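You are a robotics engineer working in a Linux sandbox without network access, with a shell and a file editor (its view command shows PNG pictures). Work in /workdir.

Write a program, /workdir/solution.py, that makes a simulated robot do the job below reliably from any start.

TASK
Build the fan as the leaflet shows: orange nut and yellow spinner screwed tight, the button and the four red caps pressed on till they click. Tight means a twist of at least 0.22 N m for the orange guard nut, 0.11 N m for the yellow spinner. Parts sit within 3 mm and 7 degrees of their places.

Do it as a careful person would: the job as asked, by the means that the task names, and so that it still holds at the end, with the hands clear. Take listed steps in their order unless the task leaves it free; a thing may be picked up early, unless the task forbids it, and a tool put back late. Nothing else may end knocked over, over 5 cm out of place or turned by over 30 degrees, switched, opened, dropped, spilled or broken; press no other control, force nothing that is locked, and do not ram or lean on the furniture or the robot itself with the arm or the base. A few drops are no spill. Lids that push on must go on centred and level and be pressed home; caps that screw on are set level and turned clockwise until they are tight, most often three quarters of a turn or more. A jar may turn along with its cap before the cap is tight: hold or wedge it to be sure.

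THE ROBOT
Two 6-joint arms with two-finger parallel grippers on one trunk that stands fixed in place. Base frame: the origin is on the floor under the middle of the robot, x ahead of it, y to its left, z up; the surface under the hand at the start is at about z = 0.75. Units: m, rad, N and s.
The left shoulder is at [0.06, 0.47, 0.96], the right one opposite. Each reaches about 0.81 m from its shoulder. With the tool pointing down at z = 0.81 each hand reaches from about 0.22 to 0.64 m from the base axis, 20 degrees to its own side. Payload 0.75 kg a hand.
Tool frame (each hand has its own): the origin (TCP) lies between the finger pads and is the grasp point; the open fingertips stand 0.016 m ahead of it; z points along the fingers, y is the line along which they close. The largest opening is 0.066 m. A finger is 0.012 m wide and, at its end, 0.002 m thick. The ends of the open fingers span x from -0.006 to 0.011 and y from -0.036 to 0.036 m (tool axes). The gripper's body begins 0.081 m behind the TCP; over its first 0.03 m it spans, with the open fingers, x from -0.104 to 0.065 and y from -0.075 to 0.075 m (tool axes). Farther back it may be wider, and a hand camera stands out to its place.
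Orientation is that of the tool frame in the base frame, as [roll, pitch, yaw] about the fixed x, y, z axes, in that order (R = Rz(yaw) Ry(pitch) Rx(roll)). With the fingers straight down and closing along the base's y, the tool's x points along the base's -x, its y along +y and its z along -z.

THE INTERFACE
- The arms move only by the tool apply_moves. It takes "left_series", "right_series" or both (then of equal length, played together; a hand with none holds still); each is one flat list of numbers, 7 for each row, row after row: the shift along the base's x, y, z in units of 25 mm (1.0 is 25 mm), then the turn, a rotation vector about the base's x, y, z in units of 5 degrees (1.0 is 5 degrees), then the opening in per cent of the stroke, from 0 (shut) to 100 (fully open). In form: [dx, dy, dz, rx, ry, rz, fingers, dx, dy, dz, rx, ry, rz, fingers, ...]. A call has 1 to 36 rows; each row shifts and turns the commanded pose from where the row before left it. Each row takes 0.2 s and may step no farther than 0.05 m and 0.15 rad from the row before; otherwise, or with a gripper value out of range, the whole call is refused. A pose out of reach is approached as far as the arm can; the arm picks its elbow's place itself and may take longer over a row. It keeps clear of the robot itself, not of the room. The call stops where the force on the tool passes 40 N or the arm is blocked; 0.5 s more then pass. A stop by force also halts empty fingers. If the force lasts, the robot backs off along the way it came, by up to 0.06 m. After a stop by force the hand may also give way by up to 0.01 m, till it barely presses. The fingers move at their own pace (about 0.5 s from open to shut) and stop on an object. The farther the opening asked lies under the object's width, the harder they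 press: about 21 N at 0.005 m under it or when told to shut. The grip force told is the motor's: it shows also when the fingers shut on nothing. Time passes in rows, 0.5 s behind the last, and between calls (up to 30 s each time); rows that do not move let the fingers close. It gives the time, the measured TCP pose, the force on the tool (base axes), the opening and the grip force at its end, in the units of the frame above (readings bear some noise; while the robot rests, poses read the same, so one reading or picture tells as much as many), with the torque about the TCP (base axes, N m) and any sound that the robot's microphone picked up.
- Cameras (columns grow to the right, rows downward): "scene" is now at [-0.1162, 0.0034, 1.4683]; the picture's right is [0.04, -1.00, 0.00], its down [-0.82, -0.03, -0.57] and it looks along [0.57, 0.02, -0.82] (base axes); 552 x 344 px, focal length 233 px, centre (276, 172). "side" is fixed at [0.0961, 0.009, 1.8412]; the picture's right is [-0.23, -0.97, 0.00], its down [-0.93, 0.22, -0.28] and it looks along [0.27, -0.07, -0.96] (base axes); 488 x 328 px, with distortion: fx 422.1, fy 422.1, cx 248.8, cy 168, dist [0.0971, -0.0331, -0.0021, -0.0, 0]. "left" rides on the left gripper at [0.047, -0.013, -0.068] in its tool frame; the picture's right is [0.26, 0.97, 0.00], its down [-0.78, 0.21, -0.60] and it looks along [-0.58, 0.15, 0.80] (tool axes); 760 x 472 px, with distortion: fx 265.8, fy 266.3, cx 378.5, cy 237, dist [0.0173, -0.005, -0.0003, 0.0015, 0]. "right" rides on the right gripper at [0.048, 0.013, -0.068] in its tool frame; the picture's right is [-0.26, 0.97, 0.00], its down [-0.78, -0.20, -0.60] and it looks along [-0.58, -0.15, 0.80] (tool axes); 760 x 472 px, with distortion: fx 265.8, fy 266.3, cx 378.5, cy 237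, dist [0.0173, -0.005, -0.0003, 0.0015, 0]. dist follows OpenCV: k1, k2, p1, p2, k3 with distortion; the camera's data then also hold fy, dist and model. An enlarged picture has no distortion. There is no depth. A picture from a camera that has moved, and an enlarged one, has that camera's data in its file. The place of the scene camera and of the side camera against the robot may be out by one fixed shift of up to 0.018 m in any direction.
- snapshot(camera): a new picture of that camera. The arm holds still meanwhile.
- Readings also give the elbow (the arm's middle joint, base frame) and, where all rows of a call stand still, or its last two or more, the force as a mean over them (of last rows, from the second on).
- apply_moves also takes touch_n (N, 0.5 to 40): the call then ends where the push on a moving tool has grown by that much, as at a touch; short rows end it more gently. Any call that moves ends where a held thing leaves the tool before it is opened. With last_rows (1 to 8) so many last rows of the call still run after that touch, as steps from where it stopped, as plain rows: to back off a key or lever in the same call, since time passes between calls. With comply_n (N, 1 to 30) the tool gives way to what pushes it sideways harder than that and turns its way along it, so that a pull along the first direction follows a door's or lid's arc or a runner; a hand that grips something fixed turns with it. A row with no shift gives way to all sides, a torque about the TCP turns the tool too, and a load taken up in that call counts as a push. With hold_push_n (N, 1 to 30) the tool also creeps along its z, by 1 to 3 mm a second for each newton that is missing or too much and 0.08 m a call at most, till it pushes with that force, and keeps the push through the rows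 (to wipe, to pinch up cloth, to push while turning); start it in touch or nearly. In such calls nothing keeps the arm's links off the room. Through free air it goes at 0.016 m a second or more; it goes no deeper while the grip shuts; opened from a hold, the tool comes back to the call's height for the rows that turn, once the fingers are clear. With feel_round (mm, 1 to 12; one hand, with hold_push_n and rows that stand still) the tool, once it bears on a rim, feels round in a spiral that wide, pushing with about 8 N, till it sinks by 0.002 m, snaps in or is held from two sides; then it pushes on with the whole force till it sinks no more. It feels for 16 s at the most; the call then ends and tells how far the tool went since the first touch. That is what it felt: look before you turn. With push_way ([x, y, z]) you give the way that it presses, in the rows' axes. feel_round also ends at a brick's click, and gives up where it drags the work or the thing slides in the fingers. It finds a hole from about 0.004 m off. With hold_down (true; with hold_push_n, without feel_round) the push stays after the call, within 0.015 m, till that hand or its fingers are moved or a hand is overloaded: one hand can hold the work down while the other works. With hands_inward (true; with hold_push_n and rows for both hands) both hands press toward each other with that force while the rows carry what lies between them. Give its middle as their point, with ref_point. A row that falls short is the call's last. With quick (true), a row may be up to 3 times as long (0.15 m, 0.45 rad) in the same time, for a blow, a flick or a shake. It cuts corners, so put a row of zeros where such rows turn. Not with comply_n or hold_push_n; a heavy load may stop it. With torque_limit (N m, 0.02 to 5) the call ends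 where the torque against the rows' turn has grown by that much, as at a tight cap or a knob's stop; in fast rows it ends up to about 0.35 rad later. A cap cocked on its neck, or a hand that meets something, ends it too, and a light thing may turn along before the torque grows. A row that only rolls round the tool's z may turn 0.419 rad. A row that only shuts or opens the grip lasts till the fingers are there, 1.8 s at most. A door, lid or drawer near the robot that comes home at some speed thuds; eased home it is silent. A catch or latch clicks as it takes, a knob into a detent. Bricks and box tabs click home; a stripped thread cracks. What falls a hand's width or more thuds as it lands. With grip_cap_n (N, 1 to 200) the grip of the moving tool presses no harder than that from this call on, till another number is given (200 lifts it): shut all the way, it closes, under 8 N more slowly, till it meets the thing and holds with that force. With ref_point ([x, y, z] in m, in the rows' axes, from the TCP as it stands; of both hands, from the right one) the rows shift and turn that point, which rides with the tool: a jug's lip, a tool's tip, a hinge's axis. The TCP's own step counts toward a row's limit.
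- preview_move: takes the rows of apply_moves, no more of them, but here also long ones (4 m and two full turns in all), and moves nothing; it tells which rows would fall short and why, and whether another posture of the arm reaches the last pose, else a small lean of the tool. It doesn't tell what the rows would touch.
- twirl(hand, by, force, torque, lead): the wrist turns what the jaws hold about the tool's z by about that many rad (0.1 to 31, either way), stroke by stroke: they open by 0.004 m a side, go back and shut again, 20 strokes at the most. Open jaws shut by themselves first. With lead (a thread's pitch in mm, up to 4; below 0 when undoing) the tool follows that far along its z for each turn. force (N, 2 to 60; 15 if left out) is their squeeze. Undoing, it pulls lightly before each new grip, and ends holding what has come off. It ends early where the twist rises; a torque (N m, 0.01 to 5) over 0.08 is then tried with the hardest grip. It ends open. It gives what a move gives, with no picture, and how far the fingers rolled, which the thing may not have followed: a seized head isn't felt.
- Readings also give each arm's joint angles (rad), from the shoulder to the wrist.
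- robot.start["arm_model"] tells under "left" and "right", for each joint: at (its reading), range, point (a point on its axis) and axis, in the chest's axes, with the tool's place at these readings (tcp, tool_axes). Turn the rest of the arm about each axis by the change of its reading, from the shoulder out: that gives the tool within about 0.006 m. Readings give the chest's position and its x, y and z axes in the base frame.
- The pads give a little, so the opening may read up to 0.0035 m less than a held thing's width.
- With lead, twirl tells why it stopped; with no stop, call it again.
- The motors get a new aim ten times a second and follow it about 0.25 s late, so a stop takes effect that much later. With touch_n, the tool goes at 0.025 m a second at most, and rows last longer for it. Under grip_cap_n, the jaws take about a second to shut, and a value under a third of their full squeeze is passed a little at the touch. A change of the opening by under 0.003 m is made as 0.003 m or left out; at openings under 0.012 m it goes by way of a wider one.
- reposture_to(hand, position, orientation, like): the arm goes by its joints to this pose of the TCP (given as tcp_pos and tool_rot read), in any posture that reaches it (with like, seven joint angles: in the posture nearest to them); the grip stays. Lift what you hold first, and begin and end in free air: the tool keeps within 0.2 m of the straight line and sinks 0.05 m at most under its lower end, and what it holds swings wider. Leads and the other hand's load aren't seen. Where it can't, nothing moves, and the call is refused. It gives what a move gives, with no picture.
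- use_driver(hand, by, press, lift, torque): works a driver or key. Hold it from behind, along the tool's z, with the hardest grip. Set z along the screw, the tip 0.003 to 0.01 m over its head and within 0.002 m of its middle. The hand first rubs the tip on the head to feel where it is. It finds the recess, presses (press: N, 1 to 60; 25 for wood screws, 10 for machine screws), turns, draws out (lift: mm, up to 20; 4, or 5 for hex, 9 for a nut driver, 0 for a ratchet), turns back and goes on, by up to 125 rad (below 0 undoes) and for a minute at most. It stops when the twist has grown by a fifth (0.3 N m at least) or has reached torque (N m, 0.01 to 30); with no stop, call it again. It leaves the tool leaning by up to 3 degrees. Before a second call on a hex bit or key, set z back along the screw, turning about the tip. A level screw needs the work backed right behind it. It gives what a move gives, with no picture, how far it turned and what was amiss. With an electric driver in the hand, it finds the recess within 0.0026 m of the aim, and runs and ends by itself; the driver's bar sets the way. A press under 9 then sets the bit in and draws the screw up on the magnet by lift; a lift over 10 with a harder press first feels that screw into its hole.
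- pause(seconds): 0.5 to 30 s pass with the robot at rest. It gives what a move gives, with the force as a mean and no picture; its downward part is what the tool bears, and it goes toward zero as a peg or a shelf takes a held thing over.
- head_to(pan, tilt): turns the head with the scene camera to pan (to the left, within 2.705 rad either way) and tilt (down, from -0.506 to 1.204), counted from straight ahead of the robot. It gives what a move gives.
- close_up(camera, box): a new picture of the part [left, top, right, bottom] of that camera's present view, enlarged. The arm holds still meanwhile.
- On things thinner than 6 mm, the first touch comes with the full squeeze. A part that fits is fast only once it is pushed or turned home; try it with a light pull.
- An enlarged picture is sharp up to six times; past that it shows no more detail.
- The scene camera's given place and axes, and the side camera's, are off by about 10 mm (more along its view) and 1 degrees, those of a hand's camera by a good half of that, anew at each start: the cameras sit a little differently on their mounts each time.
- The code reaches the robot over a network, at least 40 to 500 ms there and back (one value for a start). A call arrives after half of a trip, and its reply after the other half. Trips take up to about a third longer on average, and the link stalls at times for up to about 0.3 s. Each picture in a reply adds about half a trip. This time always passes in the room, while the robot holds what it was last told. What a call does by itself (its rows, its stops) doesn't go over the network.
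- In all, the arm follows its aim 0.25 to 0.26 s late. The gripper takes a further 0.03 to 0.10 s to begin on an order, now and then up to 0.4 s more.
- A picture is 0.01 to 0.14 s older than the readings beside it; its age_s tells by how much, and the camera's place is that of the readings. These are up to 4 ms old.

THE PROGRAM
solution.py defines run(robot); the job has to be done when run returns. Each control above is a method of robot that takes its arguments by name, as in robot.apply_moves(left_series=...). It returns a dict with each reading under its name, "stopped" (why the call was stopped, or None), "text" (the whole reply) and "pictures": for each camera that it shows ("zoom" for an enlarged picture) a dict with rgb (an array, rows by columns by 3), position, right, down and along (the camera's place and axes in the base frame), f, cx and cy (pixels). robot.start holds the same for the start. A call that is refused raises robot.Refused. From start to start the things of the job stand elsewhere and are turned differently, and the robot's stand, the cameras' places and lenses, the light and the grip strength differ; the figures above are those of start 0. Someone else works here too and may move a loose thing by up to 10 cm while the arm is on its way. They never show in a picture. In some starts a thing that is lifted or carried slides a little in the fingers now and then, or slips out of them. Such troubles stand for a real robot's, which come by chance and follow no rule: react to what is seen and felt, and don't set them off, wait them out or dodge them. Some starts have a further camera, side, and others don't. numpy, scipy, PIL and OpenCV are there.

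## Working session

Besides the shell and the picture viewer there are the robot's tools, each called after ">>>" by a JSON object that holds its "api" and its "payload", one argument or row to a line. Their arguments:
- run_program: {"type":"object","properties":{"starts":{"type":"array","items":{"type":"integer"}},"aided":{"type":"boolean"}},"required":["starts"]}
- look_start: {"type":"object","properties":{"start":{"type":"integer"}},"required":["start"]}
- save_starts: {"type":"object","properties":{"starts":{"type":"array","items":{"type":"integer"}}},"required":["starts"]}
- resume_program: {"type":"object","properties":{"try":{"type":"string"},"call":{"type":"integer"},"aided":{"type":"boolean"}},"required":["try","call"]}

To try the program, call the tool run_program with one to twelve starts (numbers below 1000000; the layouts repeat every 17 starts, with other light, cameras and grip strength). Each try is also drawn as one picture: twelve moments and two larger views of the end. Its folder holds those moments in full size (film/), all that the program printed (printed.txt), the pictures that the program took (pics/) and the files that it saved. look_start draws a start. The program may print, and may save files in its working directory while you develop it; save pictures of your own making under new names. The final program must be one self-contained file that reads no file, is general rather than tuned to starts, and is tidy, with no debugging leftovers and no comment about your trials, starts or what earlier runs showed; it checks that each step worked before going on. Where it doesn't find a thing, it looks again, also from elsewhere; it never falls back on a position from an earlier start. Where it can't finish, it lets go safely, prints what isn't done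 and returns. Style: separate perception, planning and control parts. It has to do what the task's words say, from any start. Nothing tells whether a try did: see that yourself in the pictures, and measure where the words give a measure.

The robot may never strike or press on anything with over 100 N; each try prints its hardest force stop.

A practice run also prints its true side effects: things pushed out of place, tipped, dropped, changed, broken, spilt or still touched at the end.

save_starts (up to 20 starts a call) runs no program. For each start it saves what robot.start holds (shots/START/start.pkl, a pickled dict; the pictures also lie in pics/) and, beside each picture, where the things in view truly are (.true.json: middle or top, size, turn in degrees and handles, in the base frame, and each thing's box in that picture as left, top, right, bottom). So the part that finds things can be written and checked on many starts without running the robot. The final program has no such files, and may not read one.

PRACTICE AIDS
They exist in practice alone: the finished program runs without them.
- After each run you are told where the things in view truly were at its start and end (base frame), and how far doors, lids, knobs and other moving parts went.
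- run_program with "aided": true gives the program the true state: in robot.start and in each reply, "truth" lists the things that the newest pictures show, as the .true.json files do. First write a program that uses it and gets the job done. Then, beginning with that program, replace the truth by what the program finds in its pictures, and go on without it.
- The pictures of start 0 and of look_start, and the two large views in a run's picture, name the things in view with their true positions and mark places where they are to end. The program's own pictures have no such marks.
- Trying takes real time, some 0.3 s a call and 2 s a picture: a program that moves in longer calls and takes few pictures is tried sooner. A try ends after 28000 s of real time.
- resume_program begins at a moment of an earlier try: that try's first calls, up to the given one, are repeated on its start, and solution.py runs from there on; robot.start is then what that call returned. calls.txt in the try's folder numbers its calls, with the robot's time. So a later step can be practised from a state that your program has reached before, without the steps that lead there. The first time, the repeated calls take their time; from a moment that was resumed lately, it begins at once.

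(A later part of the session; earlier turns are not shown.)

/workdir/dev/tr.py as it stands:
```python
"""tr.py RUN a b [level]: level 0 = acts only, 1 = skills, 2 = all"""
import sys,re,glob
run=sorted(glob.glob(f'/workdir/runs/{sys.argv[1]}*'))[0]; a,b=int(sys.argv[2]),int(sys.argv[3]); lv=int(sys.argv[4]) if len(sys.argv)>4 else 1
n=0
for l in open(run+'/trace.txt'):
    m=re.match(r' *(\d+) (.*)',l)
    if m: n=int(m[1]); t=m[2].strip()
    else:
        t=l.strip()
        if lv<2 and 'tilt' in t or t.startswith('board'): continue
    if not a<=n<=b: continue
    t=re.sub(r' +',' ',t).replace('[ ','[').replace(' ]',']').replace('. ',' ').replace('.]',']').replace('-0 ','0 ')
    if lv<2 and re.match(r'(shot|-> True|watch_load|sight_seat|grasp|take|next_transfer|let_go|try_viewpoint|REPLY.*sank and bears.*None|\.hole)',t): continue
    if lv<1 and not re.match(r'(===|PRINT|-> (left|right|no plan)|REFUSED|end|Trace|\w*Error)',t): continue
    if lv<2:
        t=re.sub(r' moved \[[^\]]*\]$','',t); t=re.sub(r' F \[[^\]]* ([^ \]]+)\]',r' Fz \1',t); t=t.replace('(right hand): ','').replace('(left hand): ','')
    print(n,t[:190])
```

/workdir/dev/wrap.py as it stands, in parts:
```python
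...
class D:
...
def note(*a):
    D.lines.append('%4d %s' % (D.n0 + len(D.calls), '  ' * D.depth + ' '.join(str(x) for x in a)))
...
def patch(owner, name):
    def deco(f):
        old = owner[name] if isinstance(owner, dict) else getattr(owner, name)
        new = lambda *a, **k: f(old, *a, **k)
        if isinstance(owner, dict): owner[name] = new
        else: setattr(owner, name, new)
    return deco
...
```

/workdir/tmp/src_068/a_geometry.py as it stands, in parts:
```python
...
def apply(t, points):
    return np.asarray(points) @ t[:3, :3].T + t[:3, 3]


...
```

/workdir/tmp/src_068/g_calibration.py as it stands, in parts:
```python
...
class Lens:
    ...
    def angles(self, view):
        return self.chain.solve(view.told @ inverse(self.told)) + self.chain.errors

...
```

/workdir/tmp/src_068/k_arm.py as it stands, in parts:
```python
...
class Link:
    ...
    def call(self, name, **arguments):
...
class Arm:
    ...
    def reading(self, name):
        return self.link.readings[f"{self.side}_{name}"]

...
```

```bash
cd /workdir; cat dev/calls.py; python dev/calls.py 069_start61 364 470 | cut -c1-220
```

```text
"""calls.py RUN a b : readings of the moving arm"""
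exec(open('/workdir/dev/rep.py').read())
np.set_printoptions(precision=1,suppress=True,linewidth=200)
r=Run(sys.argv[1]); a,b=int(sys.argv[2]),int(sys.argv[3]); j=load_job(Rb,[d for d in r.L['states'] if d['call']<=a or d is r.L['states'][0]][-1])
for c in range(a,b+1):
    n,k,rep=r.L['calls'][c-r.n0-1]
    side=next((s for s in ('left','right') if s+'_series' in k),None)
    if not side: print(c,n); continue
    j.link.readings=rep; arm=j.arms[side]; t=arm.tool; rows=np.array(k[side+'_series']).reshape(-1,7)
    print(c,side[0],len(rows),'d',rows[:,:3].sum(0)*25,'p',t[:3,3]*1e3,'z',t[:2,2]/DEG,'q6 %.2f o %.1f g %.0f'%(arm.angles[5],arm.opening*1e3,arm.reading('finger_force')),'F',np.array(arm.reading('ft_force')),'tw %.2f'%arm.twist,{a:b for a,b in k.items() if 'series' not in a and a!='push_way'} or '',rep.get('heard') or '',(rep['stopped'] or '')[28:60])
364 l 3 d [-1.1 18.3 29. ] p [390.8 -32.  928.9] z [  1.6 -27.8] q6 -2.36 o 65.9 g 0 F [ 10.  -13.5  -0.4] tw 0.07   
365 snapshot
366 close_up
367 l 26 d [-109.2  538.4   90.5] p [ 281.2  498.9 1040.3] z [-0.1  0.2] q6 0.12 o 65.9 g 0 F [ 6.3 -0.5  3.8] tw 0.13   
368 r 36 d [ 111.2  436.8 -138.5] p [391.5 -64.  902.4] z [-0.3  0.4] q6 -2.76 o 61.8 g 0 F [1.6 0.5 3.3] tw -0.08   
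369 snapshot
370 close_up
371 r 2 d [-1.2 -4.1 -8.4] p [390.3 -69.7 885.6] z [ 0.1 -0.4] q6 -2.75 o 61.8 g 0 F [7.1 6.4 0.8] tw 0.10   
372 r 1 d [-1.   1.1 -4. ] p [389.8 -69.7 882.7] z [ 0.2 -0.3] q6 -2.75 o 61.8 g 0 F [5.9 6.5 1. ] tw 0.07   
373 r 1 d [-0.7  1.1 -4. ] p [389.1 -68.2 881.2] z [ 0.4 -0.1] q6 -2.75 o 61.8 g 0 F [3.1 3.2 2. ] tw 0.09   
374 r 1 d [-0.2  0.2 -3.2] p [388.7 -67.6 879.6] z [0.6 0.1] q6 -2.74 o 61.8 g 0 F [2.9 2.7 1.8] tw 0.10   
375 r 1 d [-0.  -0.2 -2.3] p [388.3 -67.5 877.5] z [0.6 0.2] q6 -2.74 o 61.8 g 0 F [2.4 1.  3.7] tw 0.06   
376 r 1 d [ 0.2 -0.2 -1.2] p [388.2 -67.7 876.9] z [0.6 0.2] q6 -2.74 o 61.8 g 0 F [1.9 0.9 2. ] tw 0.07   
377 r 1 d [ 0.3 -0.1 -1.2] p [388.5 -67.3 876.7] z [0.7 0.3] q6 -2.74 o 61.8 g 0 F [0.6 0.  3.2] tw 0.01   
378 r 1 d [ 0.1 -0.3 -1.2] p [388.6 -67.3 875.7] z [0.7 0.4] q6 -2.74 o 61.8 g 0 F [0.4 1.2 3.2] tw 0.02   
379 r 1 d [ 3.5 -1.1  7.9] p [387.6 -69.  873.8] z [ 0.6 -0.1] q6 -2.74 o 61.8 g 0 F [ 1.7  1.6 -0.4] tw -0.03   
380 r 1 d [0. 0. 0.] p [388.3 -68.6 873. ] z [0.8 0.1] q6 -2.60 o 61.8 g 0 F [ 7.7  7.9 -1.1] tw 0.12   
381 r 2 d [0. 0. 0.] p [387.7 -68.3 873.1] z [0.7 0.2] q6 -2.60 o 46.6 g 33 F [2.2 4.5 0. ] tw 0.06   
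382 r 13 d [0. 0. 0.] p [388.5 -73.4 873.5] z [ 0.5 -0.6] q6 2.60 o 46.6 g 33 F [-0.8 -2.  -0.2] tw 0.13 {'torque_limit': 0.21}  
383 r 2 d [0. 0. 0.] p [389.1 -72.  873.7] z [ 0.7 -0.2] q6 2.60 o 61.8 g 0 F [-1.7 -1.3 -0.9] tw 0.05   
384 r 14 d [0. 0. 0.] p [389.1 -71.2 874. ] z [ 0.8 -0. ] q6 -2.74 o 61.8 g 0 F [-1.  -0.5 -1.5] tw -0.05   
385 r 3 d [-1.7  5.1 36.2] p [388.5 -68.9 899.6] z [0.1 0. ] q6 -2.75 o 61.8 g 0 F [ 1.6  0.9 -4.6] tw -0.08   
386 snapshot
387 close_up
388 r 2 d [ -6.7  -3.7 -15.6] p [383.1 -68.5 890.2] z [0.1 0.4] q6 -2.75 o 61.8 g 0 F [ 7.7 10.1 -1.1] tw 0.05   
389 r 1 d [ 0.2 -2.3 -4. ] p [381.7 -69.6 886.7] z [-0.1  0.4] q6 -2.75 o 61.8 g 0 F [ 9.9 10.6 -0.9] tw -0.03   
390 r 1 d [ 1.  -1.6 -4. ] p [381.3 -69.8 884. ] z [0.  0.6] q6 -2.75 o 61.8 g 0 F [ 8.2 10.1 -1.6] tw -0.10   
391 r 1 d [ 1.3 -1.5 -4. ] p [381.9 -70.8 881.6] z [0.1 0.7] q6 -2.76 o 61.8 g 0 F [ 8.1  8.8 -0.6] tw -0.06   
392 r 1 d [ 0.9 -0.9 -3.3] p [383.2 -72.2 880.4] z [0.5 0.4] q6 -2.75 o 61.8 g 0 F [ 5.7  7.1 -0.6] tw 0.05   
393 r 1 d [ 0.1 -0.1 -2.6] p [383.4 -71.8 879.5] z [0.6 0.6] q6 -2.75 o 61.8 g 0 F [4.7 5.9 0.7] tw 0.06   
394 r 1 d [ 0.  -0.3 -2. ] p [382.9 -72.7 876.9] z [0.6 0.6] q6 -2.75 o 61.8 g 0 F [4.8 6.2 1. ] tw 0.08   
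395 r 1 d [-1.3  4.7  3.1] p [382.8 -72.7 878.2] z [0.5 0.5] q6 -2.75 o 61.8 g 0 F [-5.4 -6.  -1.7] tw 0.00   
396 r 1 d [0. 0. 0.] p [382.8 -72.6 879.2] z [0.4 0.4] q6 -2.61 o 61.8 g 0 F [-4.7 -5.9 -2. ] tw 0.08   
397 r 2 d [0. 0. 0.] p [383.  -72.6 879.4] z [0.5 0.4] q6 -2.61 o 46.6 g 33 F [-1.2 -1.   1.5] tw 0.10   
398 r 13 d [0. 0. 0.] p [384.9 -74.7 879.8] z [0.5 0.3] q6 2.58 o 46.6 g 33 F [-0.7 -3.3  3. ] tw 0.16 {'torque_limit': 0.21}  
399 r 2 d [0. 0. 0.] p [384.9 -73.  880.1] z [0.5 0.8] q6 2.59 o 61.8 g 0 F [-2.4 -5.1 -1.2] tw 0.09   
400 r 14 d [0. 0. 0.] p [385.  -72.2 880.1] z [0.8 0.8] q6 -2.73 o 61.8 g 0 F [-1.  -2.8  0.6] tw -0.09   
401 r 2 d [-3.4  2.6 30. ] p [381.3 -70.7 899.2] z [-0.4 -0.1] q6 -2.76 o 61.8 g 0 F [ 0.7  1.1 -4.6] tw -0.09   
402 snapshot
403 close_up
404 r 2 d [ -2.1  -4.5 -15. ] p [380.7 -72.6 889.2] z [0.2 0.1] q6 -2.75 o 61.8 g 0 F [ 9.7 11.3 -1.4] tw 0.06   
405 r 1 d [-1.  -0.4 -4. ] p [379.7 -73.3 885.2] z [0.3 0. ] q6 -2.75 o 61.8 g 0 F [ 9.6  9.6 -1.1] tw 0.09   
406 r 1 d [-0.4  0.  -4. ] p [379.7 -73.  883.8] z [0.4 0.3] q6 -2.75 o 61.8 g 0 F [8.  7.9 0. ] tw 0.05   
407 r 1 d [-0.4 -0.2 -4. ] p [378.7 -73.4 880.2] z [0.5 0.3] q6 -2.75 o 61.8 g 0 F [6.8 7.7 0.2] tw 0.10   
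408 r 1 d [ 0.1  0.1 -2.4] p [378.7 -73.6 879. ] z [0.5 0.4] q6 -2.75 o 61.8 g 0 F [ 7.2  6.4 -1. ] tw 0.05   
409 r 1 d [ 0.2  0.2 -1.7] p [378.8 -73.3 877.9] z [0.7 0.5] q6 -2.75 o 61.8 g 0 F [6.  5.9 0.3] tw -0.02   
410 r 1 d [ 0.1  0.  -1.2] p [378.8 -73.1 877.8] z [0.7 0.5] q6 -2.75 o 61.8 g 0 F [6.3 6.4 0.6] tw 0.01   
411 r 1 d [ 0.1 -0.1 -1.2] p [378.2 -73.9 876.3] z [0.6 0.5] q6 -2.75 o 61.8 g 0 F [ 6.   6.4 -0.5] tw 0.03   
412 r 1 d [ 2.3 -1.   1.3] p [377.7 -74.4 876.3] z [0.5 0.3] q6 -2.75 o 61.8 g 0 F [ 0.4  0.6 -1.2] tw -0.02   
413 r 1 d [0. 0. 0.] p [378.9 -73.7 876.3] z [0.8 0.6] q6 -2.60 o 61.8 g 0 F [5.1 7.  0.1] tw 0.04   
414 r 2 d [0. 0. 0.] p [379.1 -73.9 876.3] z [0.8 0.6] q6 -2.60 o 46.6 g 33 F [6.1 8.  0.3] tw 0.02   
415 r 13 d [0. 0. 0.] p [378.8 -77.5 876.9] z [ 0.6 -0.1] q6 2.59 o 46.6 g 33 F [2.7 0.5 2.4] tw 0.12 {'torque_limit': 0.21}  
416 r 2 d [0. 0. 0.] p [380.3 -75.2 876.9] z [1.  0.6] q6 2.60 o 61.8 g 0 F [ 4.6  5.1 -0.3] tw 0.07   
417 r 14 d [0. 0. 0.] p [379.9 -75.1 877.9] z [0.8 0.5] q6 -2.73 o 61.8 g 0 F [1.7 2.7 0.1] tw -0.00   
418 r 3 d [-2.8  4.5 32.3] p [376.7 -72.6 899.2] z [-0.2 -0.2] q6 -2.76 o 61.8 g 0 F [ 1.3  0.6 -4.8] tw -0.09   
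419 snapshot
420 close_up
421 r 2 d [ -4.   -4.6 -15.2] p [374.3 -74.2 889.3] z [0.  0.5] q6 -2.75 o 61.8 g 0 F [ 9.4 10.1 -1.7] tw 0.10   
422 r 1 d [-0.6 -1.  -4. ] p [373.3 -75.5 885.6] z [-0.   0.5] q6 -2.75 o 61.8 g 0 F [ 8.1 10.  -2.4] tw 0.07   
423 r 1 d [-0.  -0.2 -4. ] p [373.1 -75.6 882.6] z [0.1 0.6] q6 -2.75 o 61.8 g 0 F [ 8.1  9.  -1.1] tw 0.04   
424 r 1 d [ 0.1 -0.2 -4. ] p [373.4 -75.3 881.4] z [0.3 0.9] q6 -2.75 o 61.8 g 0 F [ 7.8  7.3 -0.7] tw 0.06   
425 r 1 d [-0.1 -0.4 -3.3] p [373.3 -75.9 880.6] z [0.3 0.7] q6 -2.75 o 61.8 g 0 F [4.5 5.2 0.8] tw 0.07   
426 r 1 d [ 0.  -0.  -2.8] p [374.2 -76.9 880.5] z [0.7 0.5] q6 -2.75 o 61.8 g 0 F [4.5 2.5 2.4] tw 0.05   
427 r 1 d [-0.5  0.6 -2.8] p [374.1 -75.4 880.2] z [0.9 0.7] q6 -2.75 o 61.8 g 0 F [1.9 0.8 2.9] tw 0.08   
428 r 1 d [-0.5 -0.3 -2.6] p [374.1 -75.4 880. ] z [0.9 0.7] q6 -2.75 o 61.8 g 0 F [2.4 0.  2.4] tw 0.09   
429 r 1 d [-0.5 -0.3 -2.5] p [372.4 -77.4 875. ] z [ 0.2 -0.1] q6 -2.74 o 61.8 g 0 F [-3.9 -5.3  0. ] tw 0.02   
430 r 1 d [0.5 0.9 0. ] p [372.  -77.2 874.2] z [ 0.2 -0.2] q6 -2.74 o 61.8 g 0 F [-5.2 -7.2  1.2] tw 0.07   
431 r 1 d [0.7 0.8 0. ] p [372.2 -76.3 873.7] z [-0.  -0.3] q6 -2.75 o 61.8 g 0 F [-7.  -9.9 -0.2] tw -0.09   
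432 r 1 d [ 2.2 -1.3  6.4] p [372.1 -76.1 874.8] z [-0.1 -0.4] q6 -2.75 o 61.8 g 0 F [-2.4 -1.6 -0.9] tw -0.04   
433 r 1 d [0. 0. 0.] p [372.3 -75.9 874.8] z [-0.1 -0.3] q6 -2.61 o 61.8 g 0 F [-0.1 -0.1 -1.5] tw 0.11   
434 r 2 d [0. 0. 0.] p [373.1 -76.4 874.8] z [ 0.  -0.4] q6 -2.60 o 46.6 g 33 F [-2.6 -3.9 -0.7] tw 0.01   
435 r 13 d [0. 0. 0.] p [372.1 -77.7 875.9] z [-0.2 -0.6] q6 2.59 o 46.6 g 33 F [ 0.3 -1.1  0.9] tw 0.11 {'torque_limit': 0.21}  
436 r 2 d [0. 0. 0.] p [374.1 -74.8 875.9] z [0.4 0.2] q6 2.60 o 61.8 g 0 F [4.2 4.5 0.1] tw 0.05   
437 r 14 d [0. 0. 0.] p [373.3 -75.  876. ] z [0.1 0.2] q6 -2.74 o 61.8 g 0 F [ 0.7  1.1 -0.1] tw -0.09   
438 r 1 d [0. 0. 0.] p [373.8 -75.5 875.9] z [0.3 0. ] q6 -2.60 o 61.8 g 0 F [-0.5  0.2 -0.2] tw 0.05   
439 r 2 d [0. 0. 0.] p [373.8 -75.4 876. ] z [0.3 0. ] q6 -2.60 o 45.5 g 34 F [-1.2 -1.5  0.2] tw -0.09   
440 r 13 d [0. 0. 0.] p [374.1 -75.6 875.5] z [0.6 0. ] q6 2.60 o 45.1 g 32 F [-3.  -4.6 -0.4] tw 0.08 {'torque_limit': 0.21}  
441 r 2 d [0. 0. 0.] p [374.2 -75.9 875.5] z [ 0.6 -0.1] q6 2.60 o 61.4 g 0 F [-2.  -1.8 -1.6] tw 0.02   
442 r 14 d [0. 0. 0.] p [373.  -74.7 876.7] z [0.1 0.2] q6 -2.75 o 61.4 g 0 F [0.9 1.4 0. ] tw -0.05   
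443 r 1 d [0. 0. 0.] p [373.1 -75.7 876.6] z [ 0.2 -0.1] q6 -2.60 o 61.4 g 0 F [-2.4 -2.4 -0.5] tw 0.14   
444 r 2 d [0. 0. 0.] p [376.4 -77.8 876.3] z [ 0.4 -0.1] q6 -2.60 o 45.5 g 33 F [3.7 2.6 1. ] tw 0.12   
445 r 13 d [0. 0. 0.] p [372.5 -74.7 875.3] z [0.5 0.1] q6 2.59 o 45.5 g 33 F [-5.6 -7.4  0.3] tw 0.13 {'torque_limit': 0.21}  
446 r 2 d [0. 0. 0.] p [371.8 -75.4 876.1] z [ 0.2 -0.2] q6 2.60 o 61.4 g 0 F [-0.6 -1.7  0. ] tw 0.10   
447 r 14 d [0. 0. 0.] p [372.  -75.2 876.2] z [ 0.1 -0. ] q6 -2.73 o 61.4 g 0 F [-1.3 -0.4  0. ] tw -0.14   
448 r 1 d [0. 0. 0.] p [372.7 -75.4 876.1] z [ 0.3 -0.1] q6 -2.60 o 61.4 g 0 F [-2.4 -2.6  0.5] tw 0.10   
449 r 2 d [0. 0. 0.] p [375.  -77.7 876. ] z [ 0.3 -0.2] q6 -2.60 o 45.5 g 33 F [3.9 4.1 2.7] tw 0.06   
450 r 13 d [0. 0. 0.] p [374.  -76.1 875.3] z [0.5 0. ] q6 2.59 o 45.5 g 32 F [-1.3 -1.1 -0.2] tw 0.08 {'torque_limit': 0.21}  
451 r 2 d [0. 0. 0.] p [372.8 -76.9 876.6] z [ 0.  -0.3] q6 2.60 o 61.4 g 0 F [-5.4 -6.4 -1.6] tw 0.09   
452 r 14 d [0. 0. 0.] p [373.8 -75.1 877.1] z [0.3 0.2] q6 -2.74 o 61.4 g 0 F [ 2.6  2.3 -0.3] tw -0.10   
453 r 1 d [0. 0. 0.] p [373.6 -75.5 877. ] z [0.3 0. ] q6 -2.60 o 61.4 g 0 F [-0.4 -2.5 -0.4] tw 0.09   
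454 r 2 d [0. 0. 0.] p [374.9 -77.2 876.7] z [ 0.4 -0.2] q6 -2.60 o 45.5 g 32 F [ 1.8 -1.8  1.3] tw 0.14   
455 r 1 d [0. 0. 0.] p [374.8 -77.3 876.7] z [ 0.2 -0.1] q6 -2.57 o 45.5 g 33 F [-3.2 -4.6 -0.3] tw 0.19   
456 r 1 d [0. 0. 0.] p [375.  -77.3 876.7] z [ 0.2 -0.1] q6 -2.54 o 45.5 g 33 F [ 1.6 -0.1  2.2] tw 0.15   
457 r 1 d [0. 0. 0.] p [375.1 -77.3 876.7] z [ 0.2 -0.1] q6 -2.51 o 45.5 g 33 F [1.5 0.2 2.3] tw 0.17   
458 r 1 d [0. 0. 0.] p [375.2 -77.6 876.7] z [ 0.2 -0.1] q6 -2.37 o 45.5 g 33 F [-1.2 -2.5  2. ] tw 0.19   
459 r 1 d [0. 0. 0.] p [375.3 -77.7 876.7] z [ 0.2 -0.1] q6 -2.34 o 45.5 g 33 F [4.4 3.3 2.9] tw 0.17   
460 r 1 d [0. 0. 0.] p [375.3 -77.6 876.7] z [ 0.2 -0. ] q6 -2.30 o 45.5 g 32 F [3.7 3.8 4.8] tw 0.11   
461 r 1 d [0. 0. 0.] p [375.5 -77.8 876.8] z [ 0.2 -0.1] q6 -2.15 o 45.5 g 33 F [2.7 1.  2.9] tw 0.19   
462 r 1 d [0. 0. 0.] p [375.5 -77.8 876.9] z [ 0.3 -0.1] q6 -2.12 o 45.5 g 32 F [3.9 2.2 3.2] tw 0.12   
463 r 1 d [0. 0. 0.] p [375.4 -77.8 877. ] z [ 0.3 -0.1] q6 -2.09 o 45.5 g 33 F [ 0.  -1.2  1.5] tw 0.15   
464 r 1 d [0. 0. 0.] p [375.5 -77.9 877.1] z [ 0.3 -0.1] q6 -1.94 o 45.5 g 33 F [1.3 0.8 4.2] tw 0.10   
465 r 1 d [0. 0. 0.] p [374.9 -77.9 877.1] z [ 0.1 -0.1] q6 -1.79 o 45.5 g 33 F [-0.6 -0.5  2.1] tw 0.18   
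466 r 1 d [0. 0. 0.] p [374.6 -77.7 877.1] z [ 0.  -0.1] q6 -1.77 o 45.5 g 33 F [2.9 0.9 1.7] tw 0.18   
467 r 1 d [0. 0. 0.] p [374.4 -77.4 877. ] z [0. 0.] q6 -1.73 o 45.5 g 33 F [0.1 0.3 3.9] tw 0.20   
468 r 1 d [0. 0. 0.] p [373.8 -77.2 877.1] z [ 0.  -0.1] q6 -1.71 o 45.5 g 33 F [-1.6 -1.3  1. ] tw 0.12   
469 r 1 d [0. 0. 0.] p [373.7 -77.1 877. ] z [0. 0.] q6 -1.68 o 45.5 g 33 F [2.6 1.3 3.3] tw 0.17   
470 r 1 d [0. 0. 0.] p [373.3 -77.  877.1] z [ 0.1 -0.2] q6 -1.52 o 45.5 g 33 F [-3.  -4.7  1.3] tw 0.14   
```

```bash
cd /workdir; python dev/tr.py 069_start61 364 470 2 | cut -c1-200 | grep -v "^[0-9]* *\(move\|follow\|travel\)" | head -70; cat src/d_kin.py
```

```text
364 === act 12 cpu 221 wall 1041
364 height_on_seat nut
366 shot 61 left 2
366  0.99/611 rear guard [391 -66.1 852.4] tilt 0.7 yaw -153.0 err [-1.3 0.8 0.8] tilt 1 yaw -63.0 moved [0 0.5 0.4 0.2 -0.6 0.2]
366  0.80/455 nut [390.9 -67.1 858.4] tilt 1.7 yaw -150.4 err [-1.1 0.1 -2.5] tilt 1 moved [-0.1 -1 -0.8 -1.9 1.1 1]
366 -> 0.0029
366 screw_on nut
366 centre_over right nut
370 shot 62 right 2
370  0.89/474 rear guard [390 -67.2 850.7] tilt 1.1 yaw -153.2 err [-2.5 -0.4 -0.9] tilt 1 yaw -63.0 moved [-1 -1.1 -1.3 0.4 -1.1 -0.2]
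378 creep left -0.1 miss [0.1 -0.5 0.1] turn [-0.4 0.7 0] F [0.4 1.2 3.2]
379 -> [388.7 -67.9 875.8]
381 shut 46.6 moved [-0.6 0.3 0.1]
384 centre_over right nut
387 shot 63 right 2
387  0.77/443 rear guard [385.2 -71.8 851] tilt 1.8 yaw -150.8 err [-1.6 -0.8 -0.6] tilt 2 yaw -69.0 moved [-4.8 -4.6 -1 -0.1 -1.8 2.4]
387  0.85/484 rear guard [385.2 -71.8 851] tilt 2.0 yaw -159.1 err [-1.8 -0.8 -0.6] tilt 2 yaw -69.0 moved [0 0 0 0.1 -0.2 -1.9]
394 creep left 0.8 miss [0.5 0.4 -0.8] turn [-0.6 0.6 -0.3] F [4.8 6.2 1]
395 -> [383.5 -72.3 876.1]
397 shut 46.6 moved [0.3 -0.1 0.1]
400 centre_over right nut
403 shot 64 right 2
403  0.84/483 rear guard [380.8 -72.8 851] tilt 2.2 yaw -162.5 err [-2.3 -0.8 -0.6] tilt 2 yaw -72.0 moved [-4.4 -1 -1 0.1 -2.2 -3.4]
411 creep left 0.2 miss [0.8 0.7 -0.2] turn [-0.5 0.6 0.1] F [6 6.4 -0.5]
412 -> [379 -73.2 876.1]
414 shut 46.6 moved [0.1 -0.2 -0]
417 centre_over right nut
420 shot 65 right 2
420  0.87/505 rear guard [375.1 -75.5 850.8] tilt 2.1 yaw -161.3 err [-1.9 -0.4 -0.8] tilt 2 yaw -71.0 moved [-5.7 -2.7 -1.2 -0.1 -2.1 1.3]
431 creep left -2.2 miss [1.1 0.4 2.2] turn [0.3 0 0] F [-7 -9.9 -0.2]
432 -> [373.3 -75.9 875.9]
434 shut 46.6 moved [0.8 -0.5 -0.1]
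439 shut 45.5 moved [0 0.1 0.1]
444 shut 45.5 moved [3.3 -2.2 -0.3]
449 shut 45.5 moved [2.3 -2.4 -0.1]
454 shut 45.5 moved [1.3 -1.7 -0.4]
454 tighten right nut 0.0953
# ======================================================================================
# Kinematics
# ======================================================================================

DOWN = np.diag([-1.0, 1.0, -1.0])
DECK_EDGE = np.array([0.151, 0.813])        # x and z of the front edge of the deck on which the arms stand
# Balls around the hand that the robot keeps off its deck: x, y and z in the tool frame, and the radius.
HAND_BALLS = np.array([(0, 35, 16, 40), (0, -35, 16, 40), (0, 70, -70, 38), (0, -70, -70, 38), (60, 0, -70, 36),
                       (-80, 0, -100, 57), (0, 0, -170, 66)]) * MM


def facing(yaw, tilt=0.0):
    """A tool rotation: fingers down and leaning by tilt towards the heading yaw, closing across it."""
    return rot_z(yaw) @ rot_y(-tilt) @ DOWN


def deck_room(tools):
    """How far the hand keeps from the deck at a tool pose, or at each of an array of them."""
    centres = tools[..., ::2, :3] @ HAND_BALLS[:, :3].T + tools[..., ::2, 3:]
    return (np.linalg.norm(np.maximum(centres - DECK_EDGE[:, None], 0), axis=-2) - HAND_BALLS[:, 3]).min(-1)


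class Chain:
    """One arm: waist, shoulder, elbow and a three-axis wrist. With all joints at zero it points up."""
    MOVING = [0, 1, 3, 4, 5, 6]

    def __init__(self, start, side):
        model = start["arm_model"][side]
        chest = pose(start["chest position"], np.array(start["chest axes"]).T)
        _, self.shoulder, elbow, _, wrist, _ = apply(chest, np.array(model["point"])[self.MOVING])
        self.errors = np.zeros(6)       # true less read joint angles
        self.failed = []                # tool poses that the arm has failed to get to
        self.limits = np.array(model["range"])[self.MOVING]
        self.upper, self.fore = length(elbow - self.shoulder), length(wrist - elbow)
        self.hand = length(apply(chest, model["tcp"]) - wrist)
        out = level(heading(wrist - self.shoulder))
        self.crank = np.arctan2((elbow - self.shoulder) @ out, elbow[2] - self.shoulder[2]) - model["at"][1]
        self.first_tool = chest @ pose(model["tcp"], Rotation.from_matrix(np.array(model["tool_axes"]).T).as_matrix())
        axes = np.array(model["axis"])[self.MOVING] @ chest[:3, :3].T
        self.signs = np.sign(np.sum(axes * self.jacobian(self.solve(self.first_tool))[3:].T, 1))

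    def joints(self, q):
        """The places of the elbow and the wrist, for joint angles or for an array of sets of them."""
        waist = rot_z(q[..., 0])
        elbow = self.shoulder + self.upper * (waist @ rot_y(q[..., 1] + self.crank))[..., 2]
        return elbow, elbow + self.fore * (waist @ rot_y(q[..., 1] + q[..., 2]))[..., 2]

    def forward(self, q):
        rotation = rot_z(q[..., 0]) @ rot_y(q[..., 1] + q[..., 2]) @ rot_z(q[..., 3]) @ rot_y(q[..., 4]) @ rot_z(q[..., 5])
        return pose(self.joints(q)[1] + self.hand * rotation[..., 2], rotation)

    def jacobian(self, q, point=np.zeros(3)):
        """How each joint shifts a point that rides with the tool, and turns the tool."""
        elbow, wrist = self.joints(q)
        tool, forearm = self.forward(q), rot_z(q[0]) @ rot_y(q[1] + q[2]) @ rot_z(q[3])
        across = level(q[0] + np.pi / 2)
        axes = np.array([UP, across, across, forearm[:, 2], forearm[:, 1], tool[:3, 2]])
        levers = apply(tool, point) - np.array([self.shoulder, self.shoulder, elbow, wrist, wrist, wrist])
        return np.vstack([np.cross(axes, levers).T, axes.T])

    def lever(self, q):
        """How far out from the shoulder the arm's weight hangs."""
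        return (np.mean(self.joints(q), 0) - self.shoulder) @ level(q[0])

    def sag(self, q):
        """How far each joint's aim lies from it under the arm's weight."""
        return np.array([0, -58 * self.lever(q), -11, 0, 0, 0]) * 1e-3

    def slack(self, q):
        """How far friction lets each joint trail its aim."""
        return np.array([4.5, 3 + 30 * abs(self.lever(q)), 6, 3.5, 3, 5]) * 1e-3

    def to_wrist(self, tools):
        return tools[..., :3, 3] - self.hand * tools[..., :3, 2] - self.shoulder

    def spare(self, tools):
        """How much farther the arm could stretch than a tool pose, or each of an array of them, asks."""
        return self.upper + self.fore - np.linalg.norm(self.to_wrist(tools), axis=-1)

    def solve(self, tools):
        """The joint angles for tool poses, elbow up; a pose out of reach gives the stretched arm."""
        x, y, z = np.moveaxis(self.to_wrist(tools), -1, 0)
        waist = np.arctan2(y, x)
        bend = np.arccos(np.clip((x * x + y * y + z * z - self.upper ** 2 - self.fore ** 2)
                                 / (2 * self.upper * self.fore), -1, 1))
        lean = (np.arctan2(np.hypot(x, y), z)
                - np.arctan2(self.fore * np.sin(bend), self.upper + self.fore * np.cos(bend)))
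        cw, sw, cp, sp = np.cos(waist), np.sin(waist), np.cos(lean + bend), np.sin(lean + bend)
        forearm = np.stack([cw * cp, sw * cp, -sp, -sw, cw, 0 * cw, cw * sp, sw * sp, cp], -1)
        w = forearm.reshape(*waist.shape, 3, 3) @ tools[..., :3, :3]
        return np.stack([waist, lean - self.crank, bend + self.crank, np.arctan2(w[..., 1, 2], w[..., 0, 2]),
                         np.arccos(np.clip(w[..., 2, 2], -1, 1)), np.arctan2(w[..., 2, 1], -w[..., 2, 0])], -1)

    def strain(self, tools):
        """A cost for tool poses that grows towards the arm's limits and is infinite beyond them."""
        q, spare, room = self.solve(tools) - self.errors, self.spare(tools), np.array(deck_room(tools))
        near = (room > 0) & (room < 60 * MM) & (spare > 0)
        room[near] = deck_room(self.forward(q[near]))       # the robot goes by its readings
        play = np.minimum(q - self.limits[:, 0], self.limits[:, 1] - q).min(-1)
        within = (play > 0.05) & (spare > 8 * MM) & (room > 12 * MM) & (q[..., 4] > 0.3) & (np.abs(q[..., 3]) < 2.4)
        cost = (1.5 * shortfall(spare, 40 * MM) ** 2 + 2 * shortfall(play, 0.25) ** 2 + shortfall(room, 30 * MM)
                + 4 * shortfall(q[..., 4], 0.8) ** 2 + 0.35 * q[..., 3] ** 2 + 0.03 * q[..., 5] ** 2)
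        for failed in self.failed:
            cost = cost + 10 * shortfall(np.linalg.norm((tools - failed) * [0.1, 0.1, 0.1, 1], axis=(-2, -1)), 70 * MM)
        return np.where(within, cost, np.inf)

    def confined(self, q):
        """Joint angles, kept within the joints' ranges."""
        return np.clip(q - self.errors, self.limits[:, 0] + 0.04, self.limits[:, 1] - 0.04) + self.errors

    def drawn_in(self, tool, spare=12 * MM):
        """A tool pose, brought towards the shoulder as far as the reach asks."""
        while self.spare(tool) < spare and length(self.to_wrist(tool)[:2]) > 0.1:
            tool = shifted(tool, -3 * MM * level(heading(self.to_wrist(tool))))
        return tool
```

```bash
cd /workdir; cat dev/build.py; cat dev/wrap.py; ls dev; cat dev/fanpath.py
```

```text
"""build.py [final] | [stop=EXPR] [resume=RUN:ACT] [extra=FILE]"""
import sys,glob,pickle,base64,zlib,re
o=dict(a.split('=',1) for a in sys.argv[1:] if '=' in a)
s='\n\n\n'.join(open(f).read().strip('\n') for f in sorted(glob.glob('/workdir/src/[a-z]_*.py')))+'\n'
if 'final' not in sys.argv:
    r=None
    if 'resume' in o:
        run,k=o['resume'].split(':'); L=pickle.load(open(glob.glob(f'/workdir/runs/{run}*')[0]+'/log.pkl','rb')); d=L['shots'][int(k[1:])]['state'] if k[0]=='s' else L['states'][int(k)]; r=base64.b64encode(zlib.compress(pickle.dumps(d))).decode(); print('resume at call',d['call'])
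    s+=open('/workdir/dev/wrap.py').read().replace('@RESUME@',repr(r)).replace('@STOP@',repr(o.get('stop')))
    if 'extra' in o: s+=open(o['extra']).read()
compile(s,'solution.py','exec'); open('/workdir/solution.py','w').write(s); print(len(s.split('\n')),'lines')


# ---------------------------------------------------------------- development wrapper
import pickle, sys, time, base64, zlib, traceback, re
np.set_printoptions(precision=1, suppress=True, linewidth=200)
KINDS = {k.name: k for k in (FOOT, REAR, FRONT, PROPELLER, NUT, SPINNER, BUTTON, CAP)}
TRUE_NAMES = {'foot': 'fan foot with motor', 'rear guard': 'rear guard', 'front guard': 'front guard', 'propeller': 'blue propeller',
              'nut': 'orange guard nut', 'spinner': 'yellow spinner', 'button': 'black push button', 'cap': 'red guard cap'}
RESUME = @RESUME@
STOP = @STOP@
class D:
    calls = []; shots = []; states = []; lines = []; pics = 0; job = None; truth = []; n0 = 0; depth = 0; t0 = time.time(); setbacks = 0
_print = print
def note(*a):
    D.lines.append('%4d %s' % (D.n0 + len(D.calls), '  ' * D.depth + ' '.join(str(x) for x in a)))
def print(*a):
    D.setbacks += 'Setback' in str(a[0]); note('PRINT', *a); _print(D.n0 + len(D.calls), *a)
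def dump_world(w):
    if w is None: return None
    return dict(board=w.board, foot=w.foot.place, loose=[(p.kind.name, p.place) for p in w.loose], fitted=[(STEPS.index(s), p.place) for s, p in w.fitted.items()])
def load_world(d):
    return World(d['board'], Part(FOOT, squared(d['foot'])), [Part(KINDS[n], squared(p)) for n, p in d['loose']], {STEPS[i]: Part(STEPS[i].kind, squared(p)) for i, p in d['fitted']})
def dump_lens(l): return l and dict(told=l.told, errors=l.errors.copy(), gains=l.gains)
def dump_job(j):
    return dict(call=D.n0 + len(D.calls), world=dump_world(j.world), scene=dump_lens(j.scene), station=j.station, surveyed=j.surveyed,
                pending=j.pending and STEPS.index(j.pending), fast=j.fastened, strokes=j.strokes, start=D.start,
                load=j.load and dict(side=j.load.arm.side, kind=j.load.kind.name, held=j.load.held, hold=j.load.plan.hold),
                arms={s: dict(lens=dump_lens(a.lens), aim=a.aim, aim_known=a.aim_known, lead=a.lead, sag=a.sag, fingers=a.fingers) for s, a in j.arms.items()},
                readings={k: v for k, v in j.link.readings.items() if k not in ('pictures', 'truth', 'text')})
def load_job(robot, d):
    j = Job.__new__(Job); j.link = Link(robot); j.link.readings = d['readings']; j.arms = {}
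    for s, v in d['arms'].items():
        a = j.arms[s] = Arm.__new__(Arm); a.link, a.side, a.chain = j.link, s, Chain(d['start'], s)
        a.lens = Lens(v['lens']['told'], a.chain); a.lens.errors[:], a.lens.gains = v['lens']['errors'], v['lens']['gains']
        for k in ('aim', 'aim_known', 'lead', 'sag', 'fingers'): setattr(a, k, v[k])
    j.chains = {s: a.chain for s, a in j.arms.items()}
    j.scene = Lens(d['scene']['told']); j.scene.errors, j.scene.gains = d['scene']['errors'], d['scene']['gains']
    j.world = d['world'] and load_world(d['world']); j.station, j.surveyed = d['station'], d['surveyed']; j.pending = None if d.get('pending') is None else STEPS[d['pending']]; j.fastened = int(d.get('fast') or 0); j.strokes = d.get('strokes', 0)
    if d['load']:
        l = d['load']; p = Part(KINDS[l['kind']], j.arms[l['side']].tool @ l['held']); j.load = Load(j.arms[l['side']], p, l['held'], Transfer(0, l['side'], p, l.get('hold')))
    return j
def patch(owner, name):
    def deco(f):
        old = owner[name] if isinstance(owner, dict) else getattr(owner, name)
        new = lambda *a, **k: f(old, *a, **k)
        if isinstance(owner, dict): owner[name] = new
        else: setattr(owner, name, new)
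    return deco
G = globals()
@patch(Link, 'call')
def _(old, s, name, **k):
    try: r = old(s, name, **k)
    except Setback as e:
        note('REFUSED', name, e); raise
    D.calls.append((name, k, {a: b for a, b in r.items() if a not in ('pictures',)}))
    D.pics += len(r.get('pictures') or {})
    if r.get('truth') is not None and name in ('snapshot',): D.truth = r['truth']
    if r.get('stopped') or r.get('heard'): note('REPLY', re.sub('stopped in row|the commanded pose.*', '', str(r.get('stopped'))), r.get('heard'))
    return r
def versus(kind, place):
    best = None
    for t in D.truth:
        if t['name'] == TRUE_NAMES.get(kind.name):
            c = middle_of(kind, place) if kind is not FOOT else apply(place, [.0293, 0, .078])
            e = (c - t['centre']) * 1e3
            if best is None or length(e) < length(best[0]): best = e, t
    return '' if best is None else 'err %s tilt %s' % (best[0], best[1].get('tilt')) + (' yaw %s' % best[1].get('yaw') if kind in (REAR, FRONT) else '')
def show(kind, p): return '%s %s tilt %.1f yaw %.1f %s' % (kind.name, p[:3, 3] * 1e3, tilt_of(p) / DEG, heading(p[:3, 0]) / DEG, versus(kind, p))
D.quiet = False
@patch(G, 'measure')
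def _(old, shot, kind, guess, *a, **k):
    f = old(shot, kind, guess, *a, **k)
    if not D.quiet: note('. %.2f/%d' % (f.share, f.count), show(kind, f.place), 'moved', difference(f.place, guess) * [1e3, 1e3, 1e3, 57.3, 57.3, 57.3])
    return f
@patch(G, 'settle_small')
def _(old, shot, kind, *a):
    q, D.quiet = D.quiet, True; f = old(shot, kind, *a); D.quiet = q
    note('.s %.2f/%d' % (f.share, f.count), show(kind, f.place)); return f
@patch(G, 'hole_contrast')
def _(old, *a):
    r = old(*a); note('.hole %.2f' % r); return r
@patch(G, 'sight_fingers')
def _(old, *a):
    r = old(*a); note('.fingers', r and '%.2f/%d' % (r.fit.share, r.fit.count)); return r
@patch(Crew, 'shoot')
def _(old, s, camera, lens, subjects=(), opening=None):
    first = D.pics; shot = old(s, camera, lens, subjects, opening)
    note('shot', len(D.shots), camera, len(shot.views))
    D.shots.append(dict(camera=camera, first=first, count=len(shot.views), opening=opening, state=dump_job(s), stack=[f.name for f in traceback.extract_stack() if f.name not in ('_', '<lambda>')][-5:]))
    return shot
def brief(x):
    if isinstance(x, Transfer):
        return 'no plan' if not x.part else '%s %s tilt %.0f cost %.1f %s' % (x.side, show(x.part.kind, x.part.place), angle_between(x.hold[:3, 2], -UP) / DEG * np.sign(-x.hold[2, 0] + 1e-9), x.cost,
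            'step %d' % STEPS.index(x.step) if x.step else 'to %s' % (x.spot[:3, 3] * 1e3))
    if isinstance(x, Step): return x.kind.name
    if isinstance(x, Arm): return x.side
    if isinstance(x, Part): return x.kind.name
    if isinstance(x, (float, np.floating)): return '%.4f' % x
    if isinstance(x, np.ndarray): return str(x[:3, 3] * 1e3) if x.shape == (4, 4) else str(x * 1e3) if x.size < 7 else ''
    if isinstance(x, (tuple,)): return ' '.join(map(brief, x))
    return '' if isinstance(x, (Shot, list, World, dict)) else str(x)
def trace(owner, name, after=None):
    @patch(owner, name)
    def _(old, s, *a, **k):
        note(name, *map(brief, a)); D.depth += 1; t = time.process_time()
        try: r = old(s, *a, **k)
        finally: D.depth -= 1
        if r is not None or after: note(' ->', brief(r), after(s, *a) if after else '', '(%.0fs)' % (time.process_time() - t) if time.process_time() - t > 3 else '')
        return r
for n in 'grasp take set_down drag bring_home insert height_on_seat centre_over screw_on push_on let_go sight_seat recover put_back next_transfer try_viewpoint'.split(): trace(Job, n)
trace(Job, 'watch_load', lambda s, *a: 'held %s %s o %.1f' % (s.load.held[:3, 3] * 1e3, s.load.held[:3, 2] / DEG, s.load.arm.opening * 1e3))
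trace(Job, 'survey', lambda s: '\n      '.join([''] + [show(p.kind, p.place) for p in s.world.parts] + ['board %s %.1f' % (s.world.board[:3, 3] * 1e3, heading(s.world.board[:3, 0]) / DEG)]))
trace(Job, 'calibrate_arm', lambda s, a, *_: '%s %s scene %s' % (a.lens.errors[:3] * 1e3, a.lens.errors[3:] / DEG, s.scene.errors[:6] * [1e3, 1e3, 1e3, 57, 57, 57]))
for n in ('tighten',): trace(Job, n, lambda s, a, *_: 'twist %.2f q6 %.2f' % (a.twist, a.angles[5]))
@patch(Arm, 'push')
def _(old, s, *a, **k):
    before = s.tool; old(s, *a, **k); t = s.link.readings['text']; note('push', *a, k, 'moved', difference(s.tool, before) * [1e3, 1e3, 1e3, 57, 57, 57], 'F', np.array(s.reading('ft_force')), re.findall('first touch: (.*)', t))
trace(G, 'plan_station')
@patch(Arm, 'creep')
def _(old, s, target, point=np.zeros(3), *a, **k):
    r = old(s, target, point, *a, **k); note('creep left %.1f miss %s turn %s F %s' % (r * 1e3, s.miss(target, point) * 1e3, difference(target, s.tool)[3:] / DEG, np.array(s.reading('ft_force')))); return r
@patch(Arm, 'shut')
def _(old, s, *a):
    before = s.tool; old(s, *a); note('shut %.1f moved %s' % (s.opening * 1e3, (s.tool - before)[:3, 3] * 1e3))
class Halt(BaseException): pass
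@patch(Job, 'act')
def _(old, s):
    D.states.append(dump_job(s)); note('=== act', len(D.states) - 1, 'cpu %.0f wall %.0f' % (time.process_time(), time.time() - D.t0)); save()
    if STOP and eval(STOP): raise Halt
    return old(s)
@patch(Job, '__init__')
def _(old, s, robot):
    if RESUME:
        d = pickle.loads(zlib.decompress(base64.b64decode(RESUME))); D.start, D.n0 = d['start'], d['call']; s.__dict__ = load_job(robot, d).__dict__; s.begin = lambda: None
    else:
        D.start = {k: robot.start[k] for k in ('arm_model', 'chest position', 'chest axes')}; old(s, robot)
    D.job = s
def save():
    open('trace.txt', 'w').write('\n'.join(D.lines) + '\n')
    pickle.dump(dict(n0=D.n0, calls=D.calls, shots=D.shots, states=D.states), open('log.pkl', 'wb'))
_run = run
def run(robot):
    try: _run(robot)
    except Halt: _print('halted')
    except Exception: note(traceback.format_exc()); _print(traceback.format_exc()[-700:])
    finally:
        note('end cpu %.0f wall %.0f' % (time.process_time(), time.time() - D.t0)); save(); _print('calls', len(D.calls), 'cpu %.0f wall %.0f' % (time.process_time(), time.time() - D.t0))
aims.py
aims2.py
aims3.py
aims4.py
aims5.py
body.py
build.py
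c1.py
c2.py
cal16.py
calls.py
creep.py
ctl0.py
drift.py
drift2.py
e1.py
e10.py
e2.py
e3.py
e4.py
e5.py
e6.py
e7.py
e8.py
e9.py
fanpath.py
foot2.py
fr.py
fr2.py
fr3.py
fr4.py
fr5.py
fr6.py
fr7.py
fr8.py
geo.py
geo1.py
geo2.py
geo3.py
geo4.py
geo5.py
geo6.py
h0.py
h0x.py
k1.py
k2.py
k3.py
k4.py
k5.py
k6.py
k7.py
k8.py
kin1.py
kin_old.py
lay.py
lib0.py
lifts.py
mk0.py
mont.py
moved.py
nudges.py
off.py
p1.py
p10.py
p11.py
p12.py
p13.py
p14.py
p15.py
p16.py
p17.py
p2.py
p3.py
p4.py
p5.py
p6.py
p7.py
p8.py
p9.py
plan1.py
plan2.py
plot.py
q1.py
q2.py
rep.py
s1.py
shove.py
strokes.py
sub.py
t1.py
t2.py
tight.py
tr.py
twist.py
txt.py
v1.py
v2.py
v3.py
view.py
wires0.py
wires1.py
wires2.py
wires3.py
wires4.py
wrap.py
x_body.py
x_feel.py
y1.py
y2.py
"""fanpath.py RUN... : true path of the foot whenever it moves"""
import pickle,sys,glob,numpy as np
for name in sys.argv[1:]:
    L=pickle.load(open(sorted(glob.glob(f'/workdir/runs/{name}'))[0]+'/log.pkl','rb')); last=None; print(name)
    for i,(n,k,r) in enumerate(L['calls']):
        for t in r.get('truth') or []:
            if t['name']=='fan foot with motor':
                a=np.radians(t['yaw']-90); c=np.array(t['centre']); s=np.r_[c[:2]-.0293*np.array([np.cos(a),np.sin(a)]),c[2]]*1e3
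                if last is None or np.abs(s-last[0]).max()>2.5 or abs(t['yaw']-last[1])>2:
                    print('  ',i+1,n,np.round(s),t['yaw'],t.get('tilt')); last=(s,t['yaw'])
```

```bash
cd /workdir; cat > dev/x_spin.py <<'EOF'

def _tell(arm, tag):
    r = arm.link.call('snapshot', camera=arm.side)
    t = {x['name']: x for x in r['truth']}
    n = t.get('orange guard nut'); g = t.get('rear guard')
    tool = arm.tool; p = apply(tool, [0, 0, .011]) * 1e3
    c = np.array(n['centre']) * 1e3
    note(tag, 'q6 %.2f' % arm.angles[5], 'o %.1f' % (arm.opening * 1e3), 'axis', p, 'nut', c, n.get('yaw'), n.get('tilt'), 'guard', g and np.array(g['centre']) * 1e3, g and g.get('yaw'), 'nut-axis', (c - p), 'in tool', tool[:3, :3].T @ (c - p), 'F', np.array(arm.reading('ft_force')))
D.spins = 0
@patch(Arm, 'spin')
def _(old, s, angle, torque):
    _tell(s, 'S')
    for k in range(6):
        old(s, angle / 6, torque); _tell(s, ' ')
    D.spins += 1
    if D.spins == 4: raise Halt
    return True
@patch(Arm, 'shut')
def _(old, s):
    _tell(s, 'O'); old(s)
EOF
python dev/build.py resume=069_start61:12 extra=dev/x_spin.py
```

```text
resume at call 364
3152 lines
```

>>> {"api": "resume_program", "payload": {
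  "try": "069_start61",
  "call": 364,
  "aided": true
}}

```text
start 61: the program ran to its end; ended at 647 s after 122 calls; force stops 0; side effects: fan nut is still touched; picture: runs/070_start61/film.png
truly, at the start (base frame, m): fan foot with motor middle [0.506, 0.111, 0.835], turned -90.0 degrees; rear guard middle [0.55, 0.41, 0.785], turned -90.0 degrees; blue propeller middle [0.373, 0.34, 0.771], turned 178.0 degrees; front guard middle [0.609, -0.223, 0.785], turned -73.0 degrees; black push button middle [0.343, 0.067, 0.766], turned -127.0 degrees; orange guard nut middle [0.595, -0.046, 0.764], turned -45.0 degrees; yellow spinner middle [0.342, -0.088, 0.768], turned -134.0 degrees; red guard cap middle [0.443, -0.089, 0.766], turned -66.0 degrees; red guard cap middle [0.366, -0.184, 0.766], turned 38.0 degrees; red guard cap middle [0.418, -0.182, 0.766], turned -7.0 degrees; red guard cap middle [0.41, -0.282, 0.766], turned 75.0 degrees; fan parts board middle [0.495, 0.11, 0.754], turned -90.0 degrees
truly, at the end (base frame, m): fan foot with motor middle [0.343, -0.083, 0.838], turned -81.0 degrees; rear guard middle [0.372, -0.078, 0.882], turned -81.0 degrees; blue propeller middle [0.373, 0.34, 0.771], turned 178.0 degrees; front guard middle [0.609, -0.223, 0.785], turned -73.0 degrees; black push button middle [0.273, -0.096, 0.792], turned -179.0 degrees; orange guard nut middle [0.373, -0.079, 0.867], turned 179.0 degrees; yellow spinner middle [0.418, -0.223, 0.768], turned -152.0 degrees; red guard cap middle [0.476, -0.206, 0.766], turned 20.0 degrees; red guard cap middle [0.377, -0.245, 0.766], turned -23.0 degrees; red guard cap middle [0.41, -0.282, 0.766], turned 75.0 degrees; fan parts board middle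 [0.495, 0.11, 0.754], turned -90.0 degrees
truly, parts that move: clothes peg jaw turns from 0 (shut) to 18 (open) degrees: -0 at the start, -0 to -0 on the way, -0 at the end; clothes peg jaw turns from 0 (shut) to 18 (open) degrees: -0 at the start, -0 to -0 on the way, -0 at the end; tumble dryer water tank slides from 0 (shut) to 200 (open) mm: 0 at the start, 0 to 0 on the way, 0 at the end; clothes peg jaw turns from 0 (shut) to 18 (open) degrees: -0 at the start, -0 to -0 on the way, -0 at the end; clothes peg jaw turns from 0 (shut) to 18 (open) degrees: -0 at the start, -0 to -0 on the way, -0 at the end
halted
calls 122 cpu 3 wall 378
```

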